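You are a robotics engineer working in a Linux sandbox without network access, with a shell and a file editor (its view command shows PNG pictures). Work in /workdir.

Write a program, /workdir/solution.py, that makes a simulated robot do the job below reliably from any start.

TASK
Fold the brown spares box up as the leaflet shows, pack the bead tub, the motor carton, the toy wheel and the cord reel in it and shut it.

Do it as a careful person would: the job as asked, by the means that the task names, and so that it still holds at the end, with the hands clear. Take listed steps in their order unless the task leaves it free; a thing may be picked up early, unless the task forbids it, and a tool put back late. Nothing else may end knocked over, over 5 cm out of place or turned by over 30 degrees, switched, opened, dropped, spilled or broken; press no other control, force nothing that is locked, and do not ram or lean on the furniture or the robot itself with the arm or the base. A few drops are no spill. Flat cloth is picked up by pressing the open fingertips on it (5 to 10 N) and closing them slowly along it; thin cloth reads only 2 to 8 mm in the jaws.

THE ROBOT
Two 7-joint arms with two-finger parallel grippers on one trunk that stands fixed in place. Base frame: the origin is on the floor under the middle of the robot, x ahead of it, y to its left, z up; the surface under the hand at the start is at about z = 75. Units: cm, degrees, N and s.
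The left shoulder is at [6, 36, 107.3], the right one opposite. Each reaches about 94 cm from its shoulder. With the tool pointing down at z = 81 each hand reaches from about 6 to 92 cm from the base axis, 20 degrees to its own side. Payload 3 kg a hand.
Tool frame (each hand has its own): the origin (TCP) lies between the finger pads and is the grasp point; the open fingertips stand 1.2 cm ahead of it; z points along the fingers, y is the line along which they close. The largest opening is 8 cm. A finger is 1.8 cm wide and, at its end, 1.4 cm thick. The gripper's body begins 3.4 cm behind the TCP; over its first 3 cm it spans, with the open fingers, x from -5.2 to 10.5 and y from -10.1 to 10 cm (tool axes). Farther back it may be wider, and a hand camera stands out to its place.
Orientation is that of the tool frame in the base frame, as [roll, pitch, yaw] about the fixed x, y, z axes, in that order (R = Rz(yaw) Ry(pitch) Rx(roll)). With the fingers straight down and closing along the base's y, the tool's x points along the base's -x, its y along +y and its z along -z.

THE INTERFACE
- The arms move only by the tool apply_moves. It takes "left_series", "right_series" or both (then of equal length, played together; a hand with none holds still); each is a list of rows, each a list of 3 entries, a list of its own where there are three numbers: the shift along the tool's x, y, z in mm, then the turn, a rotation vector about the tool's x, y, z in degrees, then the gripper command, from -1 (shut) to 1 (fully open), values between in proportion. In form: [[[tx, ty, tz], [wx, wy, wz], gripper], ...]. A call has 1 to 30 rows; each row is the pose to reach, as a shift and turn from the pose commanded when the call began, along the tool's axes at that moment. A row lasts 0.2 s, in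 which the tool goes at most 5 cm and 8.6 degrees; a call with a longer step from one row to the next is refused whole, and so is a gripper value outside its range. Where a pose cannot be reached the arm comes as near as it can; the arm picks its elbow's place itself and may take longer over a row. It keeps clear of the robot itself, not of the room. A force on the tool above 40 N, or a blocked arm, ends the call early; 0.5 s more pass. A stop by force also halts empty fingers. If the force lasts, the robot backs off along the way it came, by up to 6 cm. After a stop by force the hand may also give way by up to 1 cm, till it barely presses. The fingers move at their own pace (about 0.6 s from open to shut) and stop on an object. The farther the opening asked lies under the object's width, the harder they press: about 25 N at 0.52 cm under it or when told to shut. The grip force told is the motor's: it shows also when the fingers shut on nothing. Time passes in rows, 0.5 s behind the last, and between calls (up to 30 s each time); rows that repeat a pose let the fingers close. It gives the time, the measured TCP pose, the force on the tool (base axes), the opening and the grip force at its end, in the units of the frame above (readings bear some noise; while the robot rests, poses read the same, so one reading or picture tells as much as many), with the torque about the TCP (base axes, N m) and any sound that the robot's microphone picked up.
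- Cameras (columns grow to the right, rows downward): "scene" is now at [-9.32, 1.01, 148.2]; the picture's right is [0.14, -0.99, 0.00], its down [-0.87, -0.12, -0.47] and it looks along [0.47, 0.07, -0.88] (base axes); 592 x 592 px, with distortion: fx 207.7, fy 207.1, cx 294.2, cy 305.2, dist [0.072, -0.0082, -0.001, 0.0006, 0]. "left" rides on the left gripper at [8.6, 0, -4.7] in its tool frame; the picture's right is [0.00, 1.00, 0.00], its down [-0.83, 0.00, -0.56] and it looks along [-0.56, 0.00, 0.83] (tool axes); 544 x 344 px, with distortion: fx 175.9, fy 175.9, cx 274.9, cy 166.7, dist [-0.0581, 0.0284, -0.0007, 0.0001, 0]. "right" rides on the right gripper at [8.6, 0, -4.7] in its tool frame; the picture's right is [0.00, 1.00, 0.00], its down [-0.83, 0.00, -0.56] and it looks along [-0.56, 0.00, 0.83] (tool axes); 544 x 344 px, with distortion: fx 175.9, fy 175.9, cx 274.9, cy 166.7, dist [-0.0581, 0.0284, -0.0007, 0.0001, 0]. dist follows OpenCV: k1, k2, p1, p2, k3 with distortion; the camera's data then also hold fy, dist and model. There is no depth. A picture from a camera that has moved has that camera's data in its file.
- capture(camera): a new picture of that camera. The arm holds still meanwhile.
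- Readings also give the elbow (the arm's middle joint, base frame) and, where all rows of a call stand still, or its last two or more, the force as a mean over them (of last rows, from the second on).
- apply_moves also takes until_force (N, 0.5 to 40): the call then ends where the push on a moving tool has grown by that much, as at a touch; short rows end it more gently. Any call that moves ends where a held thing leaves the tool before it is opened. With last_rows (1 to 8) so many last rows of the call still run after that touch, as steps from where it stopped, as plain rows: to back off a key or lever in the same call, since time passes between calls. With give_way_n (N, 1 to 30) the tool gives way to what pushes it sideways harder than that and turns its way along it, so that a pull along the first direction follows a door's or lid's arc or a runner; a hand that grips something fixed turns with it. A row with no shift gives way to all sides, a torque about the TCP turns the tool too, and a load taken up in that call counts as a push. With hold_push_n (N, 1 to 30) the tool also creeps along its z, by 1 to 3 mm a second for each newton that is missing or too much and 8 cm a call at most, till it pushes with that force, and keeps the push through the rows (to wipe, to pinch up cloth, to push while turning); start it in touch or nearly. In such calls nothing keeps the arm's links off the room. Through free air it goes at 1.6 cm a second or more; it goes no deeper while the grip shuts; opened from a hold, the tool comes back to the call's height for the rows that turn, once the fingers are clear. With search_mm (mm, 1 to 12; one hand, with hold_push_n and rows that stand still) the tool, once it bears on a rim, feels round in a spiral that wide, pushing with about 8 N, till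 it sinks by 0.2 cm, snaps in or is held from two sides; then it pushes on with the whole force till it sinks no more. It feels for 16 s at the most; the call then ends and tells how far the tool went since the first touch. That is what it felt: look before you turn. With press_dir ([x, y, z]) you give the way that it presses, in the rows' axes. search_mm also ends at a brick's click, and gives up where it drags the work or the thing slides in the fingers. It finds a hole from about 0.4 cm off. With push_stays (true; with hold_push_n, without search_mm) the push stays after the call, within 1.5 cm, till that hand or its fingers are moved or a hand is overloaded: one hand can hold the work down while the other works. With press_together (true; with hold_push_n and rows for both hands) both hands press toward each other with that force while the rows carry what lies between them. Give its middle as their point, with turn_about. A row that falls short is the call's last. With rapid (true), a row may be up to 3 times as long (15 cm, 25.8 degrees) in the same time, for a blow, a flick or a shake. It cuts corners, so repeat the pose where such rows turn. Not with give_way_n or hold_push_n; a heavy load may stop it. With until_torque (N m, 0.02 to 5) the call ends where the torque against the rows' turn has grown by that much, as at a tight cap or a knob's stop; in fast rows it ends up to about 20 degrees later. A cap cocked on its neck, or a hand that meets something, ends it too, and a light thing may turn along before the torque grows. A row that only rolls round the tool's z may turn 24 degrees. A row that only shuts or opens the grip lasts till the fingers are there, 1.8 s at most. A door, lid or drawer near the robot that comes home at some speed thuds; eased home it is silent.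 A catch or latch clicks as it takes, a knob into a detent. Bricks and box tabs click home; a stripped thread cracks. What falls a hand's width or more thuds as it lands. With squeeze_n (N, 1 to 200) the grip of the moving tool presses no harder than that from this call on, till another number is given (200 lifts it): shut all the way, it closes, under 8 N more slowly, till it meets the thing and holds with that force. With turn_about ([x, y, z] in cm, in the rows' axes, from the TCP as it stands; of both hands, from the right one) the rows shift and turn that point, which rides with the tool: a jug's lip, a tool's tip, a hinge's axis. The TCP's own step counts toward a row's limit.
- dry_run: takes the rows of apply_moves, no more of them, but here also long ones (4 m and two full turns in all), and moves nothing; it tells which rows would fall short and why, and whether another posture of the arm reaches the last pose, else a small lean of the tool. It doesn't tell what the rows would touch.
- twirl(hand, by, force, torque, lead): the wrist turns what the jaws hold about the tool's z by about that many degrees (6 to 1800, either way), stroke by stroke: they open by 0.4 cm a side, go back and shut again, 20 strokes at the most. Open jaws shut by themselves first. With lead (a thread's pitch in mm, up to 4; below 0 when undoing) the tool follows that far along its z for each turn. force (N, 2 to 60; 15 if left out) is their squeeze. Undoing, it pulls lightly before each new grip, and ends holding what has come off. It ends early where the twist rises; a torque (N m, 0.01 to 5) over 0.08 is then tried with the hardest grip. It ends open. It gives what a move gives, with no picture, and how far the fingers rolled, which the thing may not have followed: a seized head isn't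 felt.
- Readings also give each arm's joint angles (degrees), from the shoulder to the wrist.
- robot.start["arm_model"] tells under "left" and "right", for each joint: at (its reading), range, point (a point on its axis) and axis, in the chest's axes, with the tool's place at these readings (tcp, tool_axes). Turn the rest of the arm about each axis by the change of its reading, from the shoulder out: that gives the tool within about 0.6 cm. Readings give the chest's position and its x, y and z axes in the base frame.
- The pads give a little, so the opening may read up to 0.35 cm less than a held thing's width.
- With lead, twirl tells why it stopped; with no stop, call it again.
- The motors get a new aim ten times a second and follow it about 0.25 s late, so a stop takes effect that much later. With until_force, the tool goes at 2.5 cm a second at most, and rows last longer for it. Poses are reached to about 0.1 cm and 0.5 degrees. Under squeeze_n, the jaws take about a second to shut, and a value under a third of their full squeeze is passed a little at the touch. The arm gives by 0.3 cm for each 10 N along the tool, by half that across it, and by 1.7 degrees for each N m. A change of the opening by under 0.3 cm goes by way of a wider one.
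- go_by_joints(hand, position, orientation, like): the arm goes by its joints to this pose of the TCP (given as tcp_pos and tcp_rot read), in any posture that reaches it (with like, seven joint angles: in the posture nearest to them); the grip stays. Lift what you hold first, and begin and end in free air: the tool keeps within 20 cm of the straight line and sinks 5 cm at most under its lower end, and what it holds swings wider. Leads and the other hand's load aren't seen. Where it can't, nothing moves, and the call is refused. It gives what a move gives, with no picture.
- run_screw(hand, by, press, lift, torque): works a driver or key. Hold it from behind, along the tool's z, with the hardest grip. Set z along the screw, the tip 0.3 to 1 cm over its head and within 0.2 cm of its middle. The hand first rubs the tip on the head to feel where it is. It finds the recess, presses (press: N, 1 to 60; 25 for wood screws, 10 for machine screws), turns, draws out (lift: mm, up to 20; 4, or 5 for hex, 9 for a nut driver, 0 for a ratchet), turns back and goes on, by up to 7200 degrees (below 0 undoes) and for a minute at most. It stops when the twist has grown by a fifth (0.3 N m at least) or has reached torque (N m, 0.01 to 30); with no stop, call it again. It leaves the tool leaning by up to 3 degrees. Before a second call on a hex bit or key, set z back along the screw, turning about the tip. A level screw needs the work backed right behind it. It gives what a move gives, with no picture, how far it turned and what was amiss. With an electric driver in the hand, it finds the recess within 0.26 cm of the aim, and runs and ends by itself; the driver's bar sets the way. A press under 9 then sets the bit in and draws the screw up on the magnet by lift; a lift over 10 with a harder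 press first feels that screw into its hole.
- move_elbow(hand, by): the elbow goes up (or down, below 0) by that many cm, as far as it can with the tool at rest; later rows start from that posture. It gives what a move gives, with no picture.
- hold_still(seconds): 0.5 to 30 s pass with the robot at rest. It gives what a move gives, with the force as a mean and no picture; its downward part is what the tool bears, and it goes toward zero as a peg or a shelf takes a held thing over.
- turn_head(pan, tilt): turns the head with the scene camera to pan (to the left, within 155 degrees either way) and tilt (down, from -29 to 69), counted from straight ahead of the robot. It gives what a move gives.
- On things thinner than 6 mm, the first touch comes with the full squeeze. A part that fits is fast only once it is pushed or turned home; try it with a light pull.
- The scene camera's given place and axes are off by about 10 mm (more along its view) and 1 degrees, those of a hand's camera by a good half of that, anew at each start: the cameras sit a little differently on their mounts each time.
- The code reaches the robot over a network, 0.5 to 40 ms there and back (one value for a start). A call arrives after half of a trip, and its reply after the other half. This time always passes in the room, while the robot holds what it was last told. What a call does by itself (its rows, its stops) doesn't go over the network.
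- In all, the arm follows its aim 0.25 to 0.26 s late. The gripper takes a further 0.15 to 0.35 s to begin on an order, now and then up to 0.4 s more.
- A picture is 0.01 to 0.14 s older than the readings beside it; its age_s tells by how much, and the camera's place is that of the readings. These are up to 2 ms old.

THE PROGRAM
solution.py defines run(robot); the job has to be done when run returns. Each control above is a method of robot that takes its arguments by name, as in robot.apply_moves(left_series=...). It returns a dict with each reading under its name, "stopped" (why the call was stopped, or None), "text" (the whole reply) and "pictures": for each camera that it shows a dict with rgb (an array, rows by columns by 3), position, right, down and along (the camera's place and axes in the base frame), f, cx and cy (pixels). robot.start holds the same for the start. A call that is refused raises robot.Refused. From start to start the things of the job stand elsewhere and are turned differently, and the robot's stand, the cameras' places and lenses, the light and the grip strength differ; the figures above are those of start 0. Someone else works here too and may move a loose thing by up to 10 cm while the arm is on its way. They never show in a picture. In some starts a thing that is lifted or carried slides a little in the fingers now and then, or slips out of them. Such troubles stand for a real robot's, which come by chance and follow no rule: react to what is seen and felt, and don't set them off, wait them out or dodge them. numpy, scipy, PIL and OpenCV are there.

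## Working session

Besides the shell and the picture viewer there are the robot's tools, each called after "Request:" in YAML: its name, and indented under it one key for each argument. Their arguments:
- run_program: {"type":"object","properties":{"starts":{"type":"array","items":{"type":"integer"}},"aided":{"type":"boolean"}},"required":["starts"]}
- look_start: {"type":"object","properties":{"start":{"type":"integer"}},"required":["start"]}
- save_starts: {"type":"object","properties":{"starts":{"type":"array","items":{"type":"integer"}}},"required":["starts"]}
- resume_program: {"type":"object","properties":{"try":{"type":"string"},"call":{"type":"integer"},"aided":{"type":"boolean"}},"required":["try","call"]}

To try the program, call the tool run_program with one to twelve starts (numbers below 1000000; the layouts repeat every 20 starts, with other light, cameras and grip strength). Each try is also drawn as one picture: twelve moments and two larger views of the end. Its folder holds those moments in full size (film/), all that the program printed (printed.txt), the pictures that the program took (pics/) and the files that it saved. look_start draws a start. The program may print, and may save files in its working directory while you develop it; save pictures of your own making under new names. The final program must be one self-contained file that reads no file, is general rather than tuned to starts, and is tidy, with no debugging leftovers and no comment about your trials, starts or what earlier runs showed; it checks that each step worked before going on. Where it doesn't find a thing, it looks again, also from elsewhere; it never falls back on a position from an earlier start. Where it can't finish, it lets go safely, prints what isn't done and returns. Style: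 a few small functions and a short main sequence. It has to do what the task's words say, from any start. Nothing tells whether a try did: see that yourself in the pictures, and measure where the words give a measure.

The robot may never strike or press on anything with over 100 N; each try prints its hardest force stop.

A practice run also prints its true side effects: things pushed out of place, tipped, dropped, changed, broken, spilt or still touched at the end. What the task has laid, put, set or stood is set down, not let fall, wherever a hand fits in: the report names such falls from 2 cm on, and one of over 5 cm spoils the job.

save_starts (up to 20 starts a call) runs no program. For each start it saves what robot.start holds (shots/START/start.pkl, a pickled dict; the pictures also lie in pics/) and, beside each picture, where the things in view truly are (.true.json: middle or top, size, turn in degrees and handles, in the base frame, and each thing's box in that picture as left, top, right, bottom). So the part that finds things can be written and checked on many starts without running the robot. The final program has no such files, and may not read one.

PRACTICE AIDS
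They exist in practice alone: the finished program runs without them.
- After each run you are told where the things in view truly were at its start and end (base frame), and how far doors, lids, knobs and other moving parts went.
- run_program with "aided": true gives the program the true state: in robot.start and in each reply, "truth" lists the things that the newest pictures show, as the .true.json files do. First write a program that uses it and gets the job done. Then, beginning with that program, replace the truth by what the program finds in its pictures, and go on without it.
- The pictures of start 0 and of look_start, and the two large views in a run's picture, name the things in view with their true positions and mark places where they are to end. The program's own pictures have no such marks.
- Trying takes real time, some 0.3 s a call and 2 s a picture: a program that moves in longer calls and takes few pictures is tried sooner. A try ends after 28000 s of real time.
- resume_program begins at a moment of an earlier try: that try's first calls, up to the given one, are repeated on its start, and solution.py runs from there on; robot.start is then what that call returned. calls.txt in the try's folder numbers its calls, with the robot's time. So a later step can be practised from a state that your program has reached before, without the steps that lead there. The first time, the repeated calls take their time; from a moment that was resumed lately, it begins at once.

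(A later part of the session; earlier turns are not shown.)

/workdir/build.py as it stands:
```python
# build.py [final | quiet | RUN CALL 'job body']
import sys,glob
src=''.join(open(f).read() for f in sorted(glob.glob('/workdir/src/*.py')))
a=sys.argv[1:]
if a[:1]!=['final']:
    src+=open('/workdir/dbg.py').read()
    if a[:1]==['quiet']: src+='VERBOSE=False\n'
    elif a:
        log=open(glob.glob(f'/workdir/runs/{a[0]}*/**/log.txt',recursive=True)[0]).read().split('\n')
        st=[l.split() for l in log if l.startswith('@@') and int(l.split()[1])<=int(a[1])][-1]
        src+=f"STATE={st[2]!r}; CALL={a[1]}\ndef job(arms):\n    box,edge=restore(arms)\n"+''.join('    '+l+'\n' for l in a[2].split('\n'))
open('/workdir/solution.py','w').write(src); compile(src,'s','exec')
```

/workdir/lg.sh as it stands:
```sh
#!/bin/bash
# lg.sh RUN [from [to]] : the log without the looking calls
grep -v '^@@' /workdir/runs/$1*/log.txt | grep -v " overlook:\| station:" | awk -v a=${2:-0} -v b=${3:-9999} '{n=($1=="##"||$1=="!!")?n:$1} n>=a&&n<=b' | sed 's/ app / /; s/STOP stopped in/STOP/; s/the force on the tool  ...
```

Request:
resume_program:
  try: "068_start39"
  call: 252
  aided: true

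```text
start 39: the program ran to its end; ended at 721 s after 130 calls; force stops 0; side effects: none; picture: runs/070_start39/film.png
truly, at the start (base frame, cm): brown spares box middle [43.0, 5.1, 75.1], turned 178.0 degrees; bead tub middle [36.4, 36.9, 76.3], turned -175.0 degrees; brown spares box inside top [43.0, 4.9, 75.3], turned 178.0 degrees; motor carton middle [49.3, 29.8, 76.3], turned 25.0 degrees; toy wheel middle [61.5, -30.0, 76.0], turned -68.0 degrees; cord reel middle [35.8, -35.2, 76.3], turned -31.0 degrees; brown spares box left lid wing middle [52.6, -16.7, 75.1], turned to 0.0 degrees (shut 90.0, open 0.0); brown spares box left back ear middle [54.0, -6.0, 75.1], turned to 0.0 degrees (shut 90.0, open 0.0); brown spares box lid middle [42.4, -16.1, 75.1], turned to 0.0 degrees (shut 90.0, open 0.0); brown spares box inner wall middle [43.4, 21.8, 75.1], turned to -0.0 degrees (shut 90.0, open 0.0); brown spares box wall top middle [43.3, 18.9, 75.1], turned to -0.0 degrees (shut 90.0, open 0.0); brown spares box back wall middle [42.7, -5.8, 75.1], turned to -0.0 degrees (shut 90.0, open 0.0); brown spares box left front ear middle [54.5, 15.5, 75.1], turned to -0.0 degrees (shut 90.0, open 0.0); brown spares box front wall middle [43.3, 15.9, 75.1], turned to -0.0 degrees (shut 90.0, open 0.0); brown spares box lid flap middle [42.1, -25.9, 75.1], turned to 0.0 degrees (shut 90.0, open 0.0); brown spares box left side middle [54.3, 4.8, 75.1], turned to -0.0 degrees (shut 90.0, open 0.0)
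truly, at the end (base frame, cm): brown spares box middle [40.4, -0.3, 75.1], turned -180.0 degrees; brown spares box wall top middle [40.4, 7.5, 80.5], turned to 74.6 degrees (shut 90.0, open 0.0); brown spares box inner wall middle [40.4, 7.1, 78.0], turned to 104.4 degrees (shut 90.0, open 0.0); brown spares box front wall middle [40.4, 7.8, 77.8], turned to 89.7 degrees (shut 90.0, open 0.0); brown spares box lid flap middle [40.4, 6.7, 78.0], turned to 86.5 degrees (shut 90.0, open 0.0); brown spares box right front ear middle [34.7, 7.5, 77.8], turned to 89.6 degrees (shut 90.0, open 0.0); brown spares box lid middle [40.4, -1.0, 80.3], turned to 93.3 degrees (shut 90.0, open 0.0); brown spares box right lid wing middle [32.5, -0.8, 78.3], turned to 98.3 degrees (shut 90.0, open 0.0); brown spares box right side middle [31.8, -0.4, 77.8], turned to 89.8 degrees (shut 90.0, open 0.0); brown spares box back wall middle [40.5, -8.6, 77.8], turned to 87.7 degrees (shut 90.0, open 0.0); brown spares box left side middle [49.1, -0.3, 77.8], turned to 89.4 degrees (shut 90.0, open 0.0); brown spares box right back ear middle [34.7, -8.2, 77.8], turned to 89.5 degrees (shut 90.0, open 0.0); leaflet middle [73.6, 10.3, 88.3], turned -100.0 degrees
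truly, parts that move: brown spares box left lid wing turns from 90 (shut) to 0 (open) degrees: 0 at the start, 0 to 172 on the way, 98.6 at the end; brown spares box left back ear turns from 90 (shut) to 0 (open) degrees: 0 at the start, 0 to 90.1 on the way, 89.9 at the end; brown spares box lid turns from 90 (shut) to 0 (open) degrees: 0 at the start, 0 to 93.3 on the way, 93.3 at the end; brown spares box inner wall turns from 90 (shut) to 0 (open) degrees: -0 at the start, -0 to 104.4 on the way, 104.4 at the end; brown spares box wall top turns from 90 (shut) to 0 (open) degrees: -0 at the start, -0 to 75.7 on the way, 74.6 at the end; brown spares box back wall turns from 90 (shut) to 0 (open) degrees: -0 at the start, -0 to 90.5 on the way, 87.7 at the end; brown spares box left front ear turns from 90 (shut) to 0 (open) degrees: -0 at the start, -0 to -0 on the way, -0 at the end; brown spares box front wall turns from 90 (shut) to 0 (open) degrees: -0 at the start, -0 to 89.7 on the way, 89.7 at the end
282 at [ 48.5  -0.  -89.7] e[ 0.1 -0.   0.3] sh0.97 RW99/99 LW99/100
304 at [ 48.6   0.3 -89.3] e[ 0.1 -0.1 -0.3] sh0.93 
320 at [ 48.7   0.1 -89.4] e[ 0.1 -0.  -0.4] sh0.96 
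336 at [ 48.7   0.1 -89.4] e[ 0.1 -0.  -0.4] sh0.97 
352 at [ 48.7   0.1 -89.4] e[ 0.1 -0.  -0.4] sh0.96 
364 at [40.6 -0.3  0. ] e[ 0.1 -0.   0. ] sh0.96 
382 at [40.5 -0.4  0.3] e[ 0.1 -0.1  0.3] sh0.98 BW88/88 LID89/93 FL88/86
```

```bash
cd /workdir && ./lg.sh 070 260 | grep -v "pick_up\|## spot\|set_down" | cut -c1-170
```

```text
260 fold_wing:795 L[ 9.3 17.4 12. ]f4w0.22 RW=49 box=[48.7,0.0,75.4],89,1 [35,8,-10,150,64,68,-9]
261 fold_wing:796 L[13.6 13.9 15.4]f1w3.37 LW=26 box=[48.4,0.5,75.3],91,1 [31,4,-15,148,54,74,-5]
262 fold_wing:797 L[14.4 19.7 9.8]f1w4.15 box=[48.3,0.5,75.3],91,1 [20,27,-16,163,96,100,-52]
263 fold_wing:798 L[ 7. 18.1 11.4]f3w3.59 LID=8 RW=135 box=[48.4,0.4,75.4],91,1 [26,22,-6,162,111,95,-45]
264 fold_wing:800 L[ 6.9 18.3 11.2]f1w0.56 LID=6 LW=28 RW=172 box=[48.6,0.2,75.4],89,1 [26,23,-6,162,111,95,-46]
265 fold_wing:803 hol 
266 fold_wing:804 L[ 5.1 17.8 11.6]f4w2.02 RW=158 box=[48.5,0.2,75.3],90,1 [27,22,-4,160,115,94,-44]
267 fold_wing:795 R[-9.4 17.5 12. ]f2w0.28 LW=52 box=[48.4,-0.1,75.4],89,1 [36,8,-11,151,64,67,-9]
268 fold_wing:796 R[-13.5 13.8 15.4]f0w3.37 box=[48.3,-0.1,75.4],89,1 [31,4,-15,148,55,74,-6]
269 fold_wing:797 R[-14.3 19.7 9.9]f0w4.19 box=[48.3,-0.1,75.3],89,1 [21,26,-16,164,97,100,-51]
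270 fold_wing:798 R[-7. 18.1 11.3]f4w3.58 LW=132 RW=156 box=[48.2,0.2,75.3],90,1 [26,22,-7,162,111,96,-46]
271 fold_wing:800 R[-7. 18.2 11.2]f1w0.45 LW=172 box=[48.5,0.1,75.4],90,1 STOP row 1 (left hand): the held thing left the tool; the commanded pose is now the measured one
272 fold_wing:800 R[-6.9 18.3 11.2]f2w0.50 box=[48.4,0.1,75.4],90,1 [26,22,-7,162,112,95,-46]
273 fold_wing:803 hol 
274 fold_wing:804 R[-5. 17.8 11.6]f3w2.01 LW=157 box=[48.4,0.2,75.4],90,1 [28,22,-4,161,115,94,-44]
275 fold_wings:821 L[ 7. 16.7 12.6]f1w6.43 R[-7.1 16.7 12.7]f0w6.50 LW=100 RW=99 box=[48.4,0.0,75.1],90,0 [25,20,-6,161,111,94,-43] [25,19,-7,161,110,94,-42]
276 fold_wings:823 L[18.5 17.1 16.4]f1w6.43 R[-18.4 17.1 16.4]f1w6.50 [14,9,-21,167,85,95,-39] [14,9,-21,167,85,95,-38]
## 282 at [ 48.5 -0. -89.7] e[ 0.1 -0. 0.3] sh0.97 RW99/99 LW99/100
## 304 at [ 48.6 0.3 -89.3] e[ 0.1 -0.1 -0.3] sh0.93 
## 320 at [ 48.7 0.1 -89.4] e[ 0.1 -0. -0.4] sh0.96 
## 336 at [ 48.7 0.1 -89.4] e[ 0.1 -0. -0.4] sh0.97 
## 352 at [ 48.7 0.1 -89.4] e[ 0.1 -0. -0.4] sh0.96 
355 turn_box:770 R[ 8.8 -1.7 4.5]f1w3.01 [30,39,15,108,-16,36,56]
356 turn_box:771 R[ 8.8 -1.7 4.5]f1w0.27 box=[48.6,0.2,75.1],91,0 reel=[45.9,-3.3,76.6],0 wheel=[52.0,-2.9,76.3],0 [31,39,15,108,-16,36,56]
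357 turn_box:773 R[ 1.6 16.8 4.6]f0w0.27 box=[40.5,-0.3,75.2],180,0 carton=[36.7,2.9,76.6],0 reel=[44.0,-3.0,76.6],0 tub=[37.3,-3.0,76.6],0 wheel=[43.6,3.1,76.3],0 [15,24
358 turn_box:776 R[ 1.6 16.8 4.6]f1w2.45 box=[40.5,-0.3,75.1],180,0 [15,24,34,143,-37,22,-8]
## 364 at [40.6 -0.3 0. ] e[ 0.1 -0. 0. ] sh0.96 
368 shut_lid:845 L[ 0. -9.9 4.4]f1w3.96 R[ 0.1 30.7 6.2]f1w7.97 [-98,-43,123,149,120,90,22] [19,12,-25,154,73,53,-72]
369 shut_lid:847 R[-0. 16.8 6. ]f1w7.97 BW=63 LID=17 box=[40.5,-0.3,75.1],-180,0 carton=[36.7,2.8,76.6],0 reel=[44.0,-3.1,76.6],0 tub=[37.3,-3.1,76.6],0 [30,13,-12,152,93
370 shut_lid:848 R[0. 5.7 7.3]f2w7.97 BW=90 LID=65 RBE=90 carton=[36.7,2.9,76.6],0 reel=[44.0,-2.9,76.6],0 tub=[37.3,-3.0,76.6],0 [41,14,-1,144,93,25,-48]
371 shut_lid:851 L[ 0. -13.5 10.8]f1w3.96 [-89,-34,107,154,108,88,25]
372 shut_lid:852 L[-0. -7.5 8.4]f5w3.97 BW=86 FL=110 LID=74 carton=[36.6,2.8,76.6],0 reel=[44.0,-3.0,76.6],0 tub=[37.3,-3.1,76.6],0 wheel=[43.6,3.0,76.3],0 [-88,-37,116,1
373 shut_lid:853 L[ 0. -8.1 7.3]f5w3.96 R[-0.1 5.8 6.2]f13w7.97 FL=99 LID=79 box=[40.5,-0.4,75.1],-180,0 carton=[36.6,2.7,76.6],0 reel=[44.0,-3.1,76.6],0 [-90,-39,118,150
374 shut_lid:854 L[ 0.1 -13.5 8.2]f1w3.96 FL=93 LID=81 box=[40.4,-0.2,75.1],-180,0 carton=[36.6,2.8,76.6],0 reel=[44.0,-3.0,76.6],0 tub=[37.2,-3.0,76.6],0 wheel=[43.6,3.1
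375 shut_lid:855 R[0. 5.7 4.3]f3w7.97 BW=88 FL=86 LID=93 box=[40.4,-0.3,75.1],-180,0 reel=[43.9,-3.0,76.6],0 tub=[37.2,-3.1,76.6],0 [44,20,-4,142,99,26,-54]
376 shut_lid:857 R[-0. 7.8 7.3]f1w7.97 [43,13,-5,146,92,26,-49]
## 382 at [40.5 -0.4 0.3] e[ 0.1 -0.1 0.3] sh0.98 BW88/88 LID89/93 FL88/86
```

View /workdir/runs/070_start39/film.png

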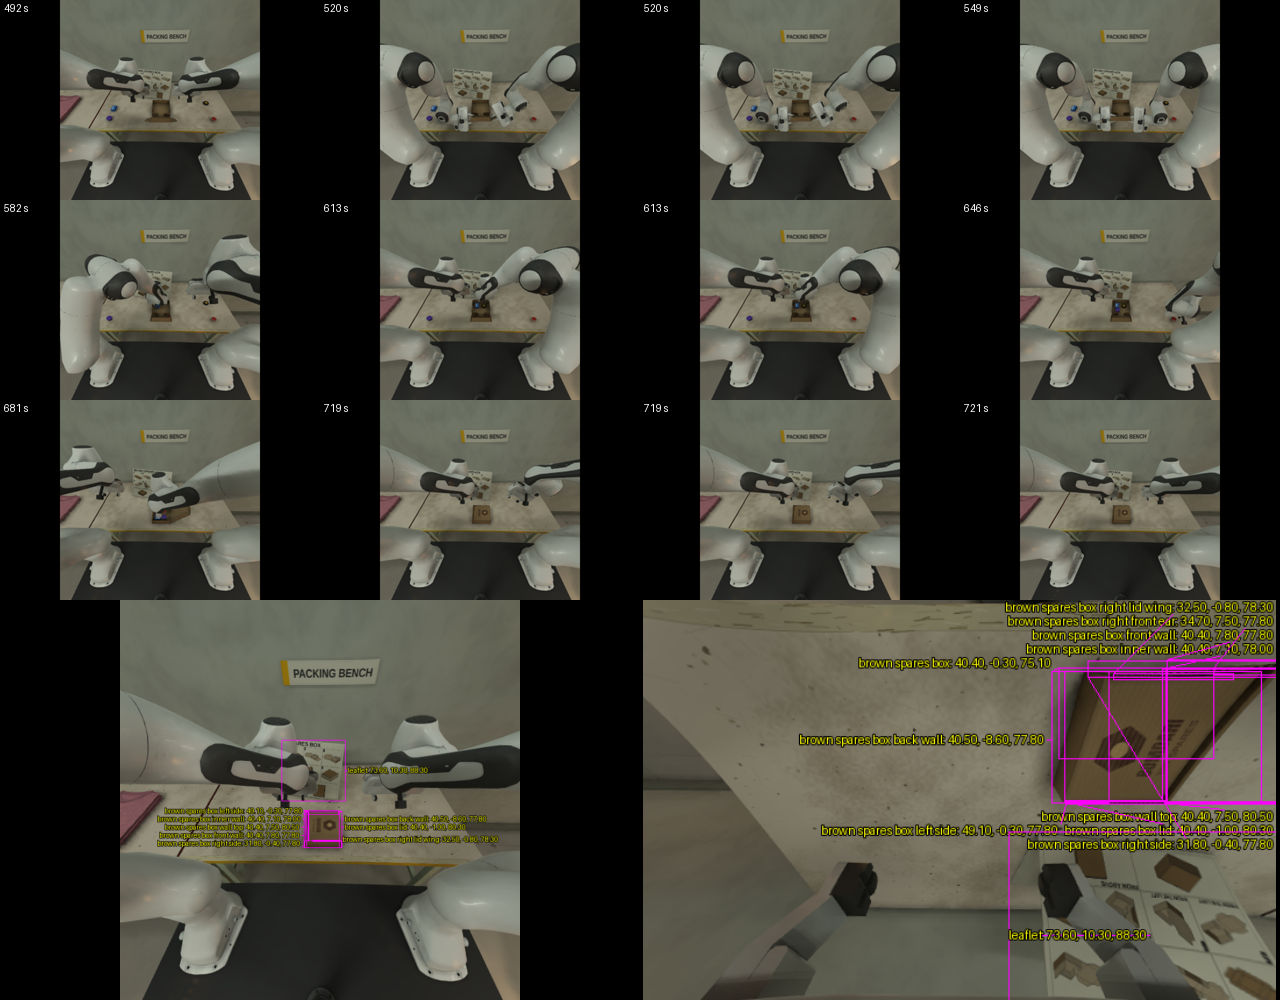

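```bash
cd /workdir && python3 build.py quiet
```

```text
(no output)
```

Request:
run_program:
  starts: [26,38,20,34,21]
  aided: true

```text
start 26: the program ran to its end; ended at 235 s after 122 calls; force stops 1, the hardest at 40 N; side effects: spares lid is still touched; spares right front ear is still touched; picture: runs/071_start26/film.png
truly, at the start (base frame, cm): brown spares box middle [54.5, -4.3, 75.1], turned 1.0 degrees; bead tub middle [41.4, 32.3, 76.3], turned 101.0 degrees; brown spares box inside top [54.5, -4.1, 75.3], turned 1.0 degrees; motor carton middle [52.8, 41.9, 76.3], turned -71.0 degrees; toy wheel middle [65.0, -50.5, 76.0], turned 40.0 degrees; cord reel middle [43.5, -37.7, 76.3], turned 60.0 degrees; brown spares box lid middle [53.9, 16.8, 75.1], turned to 0.0 degrees (shut 90.0, open 0.0); brown spares box right lid wing middle [64.2, 17.4, 75.1], turned to 0.0 degrees (shut 90.0, open 0.0); brown spares box lid flap middle [53.7, 26.7, 75.1], turned to 0.0 degrees (shut 90.0, open 0.0); brown spares box back wall middle [54.2, 6.6, 75.1], turned to -0.0 degrees (shut 90.0, open 0.0); brown spares box left lid wing middle [43.7, 16.9, 75.1], turned to 0.0 degrees (shut 90.0, open 0.0); brown spares box right back ear middle [65.5, 6.8, 75.1], turned to 0.0 degrees (shut 90.0, open 0.0); brown spares box inner wall middle [54.9, -21.0, 75.1], turned to -0.0 degrees (shut 90.0, open 0.0); brown spares box left back ear middle [42.9, 6.2, 75.1], turned to 0.0 degrees (shut 90.0, open 0.0); brown spares box wall top middle [54.8, -18.1, 75.1], turned to -0.0 degrees (shut 90.0, open 0.0); brown spares box front wall middle [54.7, -15.1, 75.1], turned to -0.0 degrees (shut 90.0, open 0.0)
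truly, at the end (base frame, cm): brown spares box middle [54.0, -5.4, 75.2], turned -4.0 degrees; bead tub middle [42.1, 47.9, 76.3], turned 101.0 degrees; brown spares box inside top [54.0, -5.2, 75.3], turned -4.0 degrees; motor carton middle [52.3, 48.0, 76.3], turned 1.0 degrees; toy wheel middle [65.0, -50.5, 76.0], turned 40.0 degrees; cord reel middle [44.3, -48.0, 76.3], turned 60.0 degrees; brown spares box right front ear middle [60.7, -11.3, 77.8], turned to 148.2 degrees (shut 90.0, open 0.0); brown spares box lid middle [55.6, 15.7, 75.2], turned to 0.1 degrees (shut 90.0, open 0.0); brown spares box right side middle [62.7, -6.1, 77.8], turned to 89.8 degrees (shut 90.0, open 0.0); brown spares box back wall middle [54.8, 5.4, 75.2], turned to -0.1 degrees (shut 90.0, open 0.0); brown spares box left lid wing middle [45.4, 16.8, 75.2], turned to 0.5 degrees (shut 90.0, open 0.0); brown spares box front wall middle [53.2, -16.2, 75.2], turned to 0.1 degrees (shut 90.0, open 0.0); brown spares box lid flap middle [56.3, 25.5, 75.2], turned to 0.1 degrees (shut 90.0, open 0.0); brown spares box right lid wing middle [65.9, 15.2, 75.2], turned to 1.3 degrees (shut 90.0, open 0.0); brown spares box left back ear middle [45.6, 6.0, 77.8], turned to -8.2 degrees (shut 90.0, open 0.0); brown spares box wall top middle [53.0, -19.2, 75.2], turned to -0.0 degrees (shut 90.0, open 0.0)
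truly, parts that move: brown spares box lid turns from 90 (shut) to 0 (open) degrees: 0 at the start, 0 to 0.1 on the way, 0.1 at the end; brown spares box right lid wing turns from 90 (shut) to 0 (open) degrees: 0 at the start, 0 to 1.3 on the way, 1.3 at the end; brown spares box lid flap turns from 90 (shut) to 0 (open) degrees: 0 at the start, 0 to 0.1 on the way, 0.1 at the end; brown spares box back wall turns from 90 (shut) to 0 (open) degrees: -0 at the start, -0.1 to 13.4 on the way, -0.1 at the end; brown spares box left lid wing turns from 90 (shut) to 0 (open) degrees: 0 at the start, 0 to 0.5 on the way, 0.5 at the end; brown spares box right back ear turns from 90 (shut) to 0 (open) degrees: 0 at the start, -10.6 to 0.2 on the way, -1 at the end; brown spares box inner wall turns from 90 (shut) to 0 (open) degrees: -0 at the start, -0 to -0 on the way, -0 at the end; brown spares box left back ear turns from 90 (shut) to 0 (open) degrees: 0 at the start, -24.7 to 0 on the way, -8.2 at the end
122 fold_ears:617 app R[-6.4 -3.9 4.4]f1w0.29 RFE=148 box=[54.0,-5.4,75.2],-4,0  STOP stopped in row 21 (left hand): the force on the tool passed its limit at 40 N (the readings are from after the [37,35,-11,115,12,32,81]
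122 !! a hand met something
Not done: a hand met something

start 38: the program ran to its end; ended at 110 s after 82 calls; force stops 0; side effects: spares right side is still touched; spares left side is still touched; picture: runs/071_start38/film.png
truly, at the start (base frame, cm): brown spares box middle [62.2, 15.9, 75.1], turned 132.0 degrees; bead tub middle [64.9, 44.4, 76.3], turned 0.0 degrees; brown spares box inside top [62.0, 15.7, 75.3], turned 132.0 degrees; motor carton middle [55.4, 48.5, 76.3], turned -93.0 degrees; toy wheel middle [60.1, -25.3, 76.0], turned -37.0 degrees; cord reel middle [51.5, -35.2, 76.3], turned -20.0 degrees; brown spares box right front ear middle [62.6, 31.4, 75.1], turned to -0.0 degrees (shut 90.0, open 0.0); brown spares box left back ear middle [61.7, 0.3, 75.1], turned to 0.0 degrees (shut 90.0, open 0.0); brown spares box left lid wing middle [53.0, -6.1, 75.1], turned to 0.0 degrees (shut 90.0, open 0.0); brown spares box right side middle [54.6, 24.3, 75.1], turned to 0.0 degrees (shut 90.0, open 0.0); brown spares box front wall middle [70.2, 23.1, 75.1], turned to -0.0 degrees (shut 90.0, open 0.0); brown spares box wall top middle [72.4, 25.1, 75.1], turned to -0.0 degrees (shut 90.0, open 0.0); brown spares box inner wall middle [74.6, 27.0, 75.1], turned to -0.0 degrees (shut 90.0, open 0.0); brown spares box left side middle [69.7, 7.4, 75.1], turned to -0.0 degrees (shut 90.0, open 0.0); brown spares box lid middle [46.4, 1.7, 75.1], turned to -0.0 degrees (shut 90.0, open 0.0); brown spares box back wall middle [54.1, 8.6, 75.1], turned to -0.0 degrees (shut 90.0, open 0.0)
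truly, at the end (base frame, cm): brown spares box middle [58.1, 6.2, 80.5], turned 179.0 degrees; bead tub middle [64.2, 48.0, 76.3], turned 0.0 degrees; brown spares box inside top [58.1, 6.0, 80.6], turned 179.0 degrees; motor carton middle [55.4, 48.5, 76.3], turned -93.0 degrees; toy wheel middle [62.3, -48.2, 76.0], turned -37.0 degrees; cord reel middle [52.1, -48.2, 76.3], turned -20.0 degrees; brown spares box left side middle [67.6, 5.9, 75.2], turned to 35.6 degrees (shut 90.0, open 0.0); brown spares box right side middle [49.2, 6.4, 87.4], turned to 5.3 degrees (shut 90.0, open 0.0); brown spares box right back ear middle [48.9, -4.4, 87.4], turned to 0.5 degrees (shut 90.0, open 0.0); brown spares box left front ear middle [67.9, 16.7, 75.2], turned to 0.2 degrees (shut 90.0, open 0.0); brown spares box left back ear middle [67.4, -4.8, 75.2], turned to 0.1 degrees (shut 90.0, open 0.0); brown spares box right front ear middle [49.4, 17.1, 87.4], turned to 0.1 degrees (shut 90.0, open 0.0); brown spares box back wall middle [58.1, -4.6, 80.9], turned to 11.0 degrees (shut 90.0, open 0.0); brown spares box front wall middle [58.3, 17.0, 80.5], turned to 0.1 degrees (shut 90.0, open 0.0); brown spares box wall top middle [58.4, 20.0, 80.5], turned to -0.0 degrees (shut 90.0, open 0.0); brown spares box inner wall middle [58.4, 22.9, 80.5], turned to -0.0 degrees (shut 90.0, open 0.0)
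truly, parts that move: brown spares box right front ear turns from 90 (shut) to 0 (open) degrees: -0 at the start, -0 to 0.1 on the way, 0.1 at the end; brown spares box left back ear turns from 90 (shut) to 0 (open) degrees: 0 at the start, 0 to 0.1 on the way, 0.1 at the end; brown spares box left lid wing turns from 90 (shut) to 0 (open) degrees: 0 at the start, 0 to 0.1 on the way, 0.1 at the end; brown spares box right side turns from 90 (shut) to 0 (open) degrees: 0 at the start, -0.6 to 5.3 on the way, 5.3 at the end; brown spares box front wall turns from 90 (shut) to 0 (open) degrees: -0 at the start, -0 to 0.1 on the way, 0.1 at the end; brown spares box wall top turns from 90 (shut) to 0 (open) degrees: -0 at the start, -0 to -0 on the way, -0 at the end; brown spares box inner wall turns from 90 (shut) to 0 (open) degrees: -0 at the start, -0 to -0 on the way, -0 at the end; brown spares box left side turns from 90 (shut) to 0 (open) degrees: -0 at the start, -0.1 to 35.6 on the way, 35.6 at the end
80 !! the right arm did not reach its pose
  short [ 1.4 -0.   1.6] 0.0 80 raise_near_side:573 app R[ 9.9 2. 13.6]f2w8.01 BW=11 LS=36 RS=5 box=[58.1,6.2,80.5],179,37   [36,17,10,130,-70,27,-72] []
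   every row is in reach right hand would fall short: row 1 (row 1: the arm would meet the other arm; short by 2.1 cm and 0.0 degrees; no clear posture reaches the last pose from here; it does with the tool turned by [9.0, -11.0, 6.0] degrees about the base axes) [35.85, 29.47, 118.76] [18.74, -24.58, 134.99]
Not done: the right arm did not reach its pose

start 20: the program ran to its end; ended at 741 s after 396 calls; force stops 0; side effects: none; picture: runs/071_start20/film.png
truly, at the start (base frame, cm): brown spares box middle [47.1, 7.1, 75.1], turned -147.0 degrees; bead tub middle [51.6, 43.5, 76.3], turned 126.0 degrees; brown spares box inside top [47.2, 7.0, 75.3], turned -147.0 degrees; motor carton middle [50.9, 32.9, 76.3], turned -175.0 degrees; toy wheel middle [58.0, -34.1, 76.0], turned 44.0 degrees; cord reel middle [36.0, -24.1, 76.3], turned 169.0 degrees; brown spares box left front ear middle [50.8, 22.3, 75.1], turned to -0.0 degrees (shut 90.0, open 0.0); brown spares box inner wall middle [38.0, 21.2, 75.1], turned to -0.0 degrees (shut 90.0, open 0.0); brown spares box wall top middle [39.6, 18.7, 75.1], turned to -0.0 degrees (shut 90.0, open 0.0); brown spares box front wall middle [41.2, 16.2, 75.1], turned to -0.0 degrees (shut 90.0, open 0.0); brown spares box lid middle [58.5, -10.7, 75.1], turned to 0.0 degrees (shut 90.0, open 0.0); brown spares box left side middle [56.6, 13.2, 75.1], turned to -0.0 degrees (shut 90.0, open 0.0); brown spares box right lid wing middle [50.1, -16.5, 75.1], turned to 0.0 degrees (shut 90.0, open 0.0); brown spares box lid flap middle [63.9, -18.9, 75.1], turned to 0.0 degrees (shut 90.0, open 0.0); brown spares box back wall middle [53.0, -2.0, 75.1], turned to -0.0 degrees (shut 90.0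, open 0.0); brown spares box right front ear middle [31.8, 10.0, 75.1], turned to -0.0 degrees (shut 90.0, open 0.0)
truly, at the end (base frame, cm): brown spares box middle [45.2, -0.4, 75.1], turned -180.0 degrees; brown spares box wall top middle [45.1, 7.4, 80.5], turned to 74.5 degrees (shut 90.0, open 0.0); brown spares box inner wall middle [45.1, 7.0, 78.0], turned to 104.5 degrees (shut 90.0, open 0.0); brown spares box lid flap middle [45.1, 6.6, 78.1], turned to 86.9 degrees (shut 90.0, open 0.0); brown spares box front wall middle [45.1, 7.8, 77.8], turned to 89.7 degrees (shut 90.0, open 0.0); brown spares box right front ear middle [39.4, 7.4, 77.8], turned to 89.6 degrees (shut 90.0, open 0.0); brown spares box lid middle [45.2, -1.1, 80.4], turned to 92.9 degrees (shut 90.0, open 0.0); brown spares box right lid wing middle [37.3, -0.8, 78.3], turned to 98.7 degrees (shut 90.0, open 0.0); brown spares box right side middle [36.5, -0.5, 77.8], turned to 89.9 degrees (shut 90.0, open 0.0); brown spares box back wall middle [45.2, -8.7, 77.8], turned to 87.7 degrees (shut 90.0, open 0.0); brown spares box left side middle [53.8, -0.4, 77.8], turned to 89.4 degrees (shut 90.0, open 0.0); brown spares box right back ear middle [39.5, -8.3, 77.8], turned to 89.5 degrees (shut 90.0, open 0.0)
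truly, parts that move: brown spares box left front ear turns from 90 (shut) to 0 (open) degrees: -0 at the start, -10.7 to 149.6 on the way, 89.6 at the end; brown spares box inner wall turns from 90 (shut) to 0 (open) degrees: -0 at the start, -1.1 to 124.6 on the way, 104.5 at the end; brown spares box wall top turns from 90 (shut) to 0 (open) degrees: -0 at the start, -0.3 to 80 on the way, 74.5 at the end; brown spares box front wall turns from 90 (shut) to 0 (open) degrees: -0 at the start, -1 to 90.5 on the way, 89.7 at the end; brown spares box lid turns from 90 (shut) to 0 (open) degrees: 0 at the start, -1 to 92.9 on the way, 92.9 at the end; brown spares box left side turns from 90 (shut) to 0 (open) degrees: -0 at the start, -0.2 to 141.3 on the way, 89.4 at the end; brown spares box right lid wing turns from 90 (shut) to 0 (open) degrees: 0 at the start, 0 to 172 on the way, 98.7 at the end; brown spares box lid flap turns from 90 (shut) to 0 (open) degrees: 0 at the start, 0 to 108.7 on the way, 86.9 at the end
48 set_down:933 app L[-17.3 -37.8 4.4]f1w0.01 carton=[45.3,41.5,76.3],0  STOP stopped in row 12 (left hand): the held thing left the tool; the commanded pose is now the measured one [-10,11,-7,160,8,9,-25]

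start 34: the program ran to its end; ended at 410 s after 200 calls; force stops 0; side effects: spares front is still touched; spares inner is still touched; picture: runs/071_start34/film.png
truly, at the start (base frame, cm): brown spares box middle [53.2, 8.8, 75.1], turned 134.0 degrees; bead tub middle [43.8, 41.8, 76.3], turned 68.0 degrees; brown spares box inside top [53.0, 8.7, 75.3], turned 134.0 degrees; motor carton middle [52.9, 38.1, 76.3], turned 40.0 degrees; toy wheel middle [41.3, -27.0, 76.0], turned -117.0 degrees; cord reel middle [63.8, -29.6, 76.3], turned 22.0 degrees; brown spares box left lid wing middle [44.8, -13.5, 75.1], turned to 0.0 degrees (shut 90.0, open 0.0); brown spares box left back ear middle [53.2, -6.8, 75.1], turned to 0.0 degrees (shut 90.0, open 0.0); brown spares box right front ear middle [53.1, 24.4, 75.1], turned to -0.0 degrees (shut 90.0, open 0.0); brown spares box lid middle [37.9, -5.8, 75.1], turned to -0.0 degrees (shut 90.0, open 0.0); brown spares box inner wall middle [65.3, 20.4, 75.1], turned to -0.0 degrees (shut 90.0, open 0.0); brown spares box wall top middle [63.1, 18.4, 75.1], turned to -0.0 degrees (shut 90.0, open 0.0); brown spares box front wall middle [61.0, 16.3, 75.1], turned to -0.0 degrees (shut 90.0, open 0.0); brown spares box back wall middle [45.4, 1.3, 75.1], turned to -0.0 degrees (shut 90.0, open 0.0); brown spares box lid flap middle [30.8, -12.6, 75.1], turned to -0.0 degrees (shut 90.0, open 0.0); brown spares box right side middle [45.3, 17.0, 75.1], turned to 0.0 degrees (shut 90.0, open 0.0)
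truly, at the end (base frame, cm): brown spares box middle [53.8, 6.3, 75.1], turned 178.0 degrees; bead tub middle [44.2, 48.2, 76.3], turned 67.0 degrees; brown spares box inside top [53.8, 6.1, 75.3], turned 178.0 degrees; motor carton middle [54.4, 48.0, 76.3], turned 0.0 degrees; toy wheel middle [42.3, -48.0, 76.0], turned -117.0 degrees; cord reel middle [64.3, -48.0, 76.3], turned 22.0 degrees; brown spares box inner wall middle [54.0, 12.9, 78.5], turned to 100.0 degrees (shut 90.0, open 0.0); brown spares box front wall middle [54.0, 14.6, 77.8], turned to 88.1 degrees (shut 90.0, open 0.0); brown spares box wall top middle [54.0, 14.4, 80.7], turned to 54.7 degrees (shut 90.0, open 0.0); brown spares box lid middle [53.3, -14.8, 75.2], turned to -0.0 degrees (shut 90.0, open 0.0); brown spares box left front ear middle [59.8, 14.0, 77.9], turned to 89.4 degrees (shut 90.0, open 0.0); brown spares box right front ear middle [48.2, 14.3, 77.9], turned to 89.5 degrees (shut 90.0, open 0.0); brown spares box lid flap middle [53.0, -24.6, 75.2], turned to 0.1 degrees (shut 90.0, open 0.0); brown spares box left side middle [62.5, 6.1, 77.8], turned to 88.2 degrees (shut 90.0, open 0.0); brown spares box right lid wing middle [43.0, -14.9, 75.2], turned to 0.6 degrees (shut 90.0, open 0.0); brown spares box left lid wing middle [63.5, -15.4, 75.2], turned to 1.1 degrees (shut 90.0, open 0.0)
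truly, parts that move: brown spares box left lid wing turns from 90 (shut) to 0 (open) degrees: 0 at the start, 0 to 1.4 on the way, 1.1 at the end; brown spares box left back ear turns from 90 (shut) to 0 (open) degrees: 0 at the start, -11.9 to 152.3 on the way, 88.1 at the end; brown spares box right front ear turns from 90 (shut) to 0 (open) degrees: -0 at the start, -23.7 to 148.7 on the way, 89.5 at the end; brown spares box lid turns from 90 (shut) to 0 (open) degrees: -0 at the start, -0 to 0.2 on the way, -0 at the end; brown spares box inner wall turns from 90 (shut) to 0 (open) degrees: -0 at the start, -0.2 to 122.9 on the way, 100 at the end; brown spares box wall top turns from 90 (shut) to 0 (open) degrees: -0 at the start, -0.1 to 74.2 on the way, 54.7 at the end; brown spares box front wall turns from 90 (shut) to 0 (open) degrees: -0 at the start, -1 to 90.5 on the way, 88.1 at the end; brown spares box back wall turns from 90 (shut) to 0 (open) degrees: -0 at the start, -0.3 to 12.7 on the way, -0.3 at the end
200 !! the tabs did not click
Not done: the tabs did not click

start 21: the program ran to its end; ended at 405 s after 199 calls; force stops 0; side effects: spares front is still touched; spares inner is still touched; picture: runs/071_start21/film.png
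truly, at the start (base frame, cm): brown spares box middle [58.5, 2.8, 75.1], turned -167.0 degrees; bead tub middle [57.1, 37.4, 76.3], turned 128.0 degrees; brown spares box inside top [58.5, 2.6, 75.3], turned -167.0 degrees; motor carton middle [52.3, 29.3, 76.3], turned -76.0 degrees; toy wheel middle [57.1, -35.9, 76.0], turned -91.0 degrees; cord reel middle [44.0, -15.3, 76.3], turned -11.0 degrees; brown spares box lid middle [63.1, -17.8, 75.1], turned to 0.0 degrees (shut 90.0, open 0.0); brown spares box right lid wing middle [53.1, -20.4, 75.1], turned to 0.0 degrees (shut 90.0, open 0.0); brown spares box back wall middle [60.8, -7.8, 75.1], turned to -0.0 degrees (shut 90.0, open 0.0); brown spares box right back ear middle [49.8, -10.2, 75.1], turned to 0.0 degrees (shut 90.0, open 0.0); brown spares box lid flap middle [65.2, -27.4, 75.1], turned to 0.0 degrees (shut 90.0, open 0.0); brown spares box left lid wing middle [73.1, -15.9, 75.1], turned to 0.0 degrees (shut 90.0, open 0.0); brown spares box inner wall middle [54.8, 19.2, 75.1], turned to -0.0 degrees (shut 90.0, open 0.0); brown spares box wall top middle [55.5, 16.3, 75.1], turned to -0.0 degrees (shut 90.0, open 0.0); brown spares box front wall middle [56.1, 13.4, 75.1], turned to -0.0 degrees (shut 90.0, open 0.0); brown spares box left back ear middle [71.8, -5.2, 75.1], turned to 0.0 degrees (shut 90.0, open 0.0)
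truly, at the end (base frame, cm): brown spares box middle [57.8, 6.1, 75.2], turned -177.0 degrees; bead tub middle [57.0, 48.3, 76.3], turned 98.0 degrees; brown spares box inside top [57.8, 5.9, 75.3], turned -177.0 degrees; motor carton middle [46.9, 48.1, 76.3], turned 0.0 degrees; toy wheel middle [57.2, -47.9, 76.0], turned -91.0 degrees; cord reel middle [47.1, -48.2, 76.3], turned -10.0 degrees; brown spares box inner wall middle [57.4, 12.7, 78.5], turned to 99.4 degrees (shut 90.0, open 0.0); brown spares box front wall middle [57.4, 14.3, 77.8], turned to 88.2 degrees (shut 90.0, open 0.0); brown spares box wall top middle [57.4, 14.1, 80.7], turned to 56.2 degrees (shut 90.0, open 0.0); brown spares box lid middle [58.9, -15.0, 75.1], turned to 0.0 degrees (shut 90.0, open 0.0); brown spares box right front ear middle [51.6, 13.6, 77.9], turned to 89.5 degrees (shut 90.0, open 0.0); brown spares box left front ear middle [63.2, 14.2, 77.9], turned to 89.5 degrees (shut 90.0, open 0.0); brown spares box lid flap middle [59.4, -24.9, 75.2], turned to 0.1 degrees (shut 90.0, open 0.0); brown spares box left lid wing middle [69.1, -14.8, 75.2], turned to 1.1 degrees (shut 90.0, open 0.0); brown spares box right side middle [49.1, 5.6, 77.8], turned to 88.2 degrees (shut 90.0, open 0.0); brown spares box right lid wing middle [48.7, -15.9, 75.2], turned to 0.3 degrees (shut 90.0, open 0.0)
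truly, parts that move: brown spares box lid turns from 90 (shut) to 0 (open) degrees: 0 at the start, 0 to 0.2 on the way, 0 at the end; brown spares box right lid wing turns from 90 (shut) to 0 (open) degrees: 0 at the start, 0 to 0.3 on the way, 0.3 at the end; brown spares box back wall turns from 90 (shut) to 0 (open) degrees: -0 at the start, -0.8 to 12 on the way, 0 at the end; brown spares box right back ear turns from 90 (shut) to 0 (open) degrees: 0 at the start, -22.8 to 152.7 on the way, 88.5 at the end; brown spares box lid flap turns from 90 (shut) to 0 (open) degrees: 0 at the start, 0 to 0.1 on the way, 0.1 at the end; brown spares box left lid wing turns from 90 (shut) to 0 (open) degrees: 0 at the start, 0 to 1.3 on the way, 1.1 at the end; brown spares box inner wall turns from 90 (shut) to 0 (open) degrees: -0 at the start, -0 to 122.4 on the way, 99.4 at the end; brown spares box wall top turns from 90 (shut) to 0 (open) degrees: -0 at the start, -0.2 to 77.2 on the way, 56.2 at the end
199 !! the tabs did not click
Not done: the tabs did not click
```

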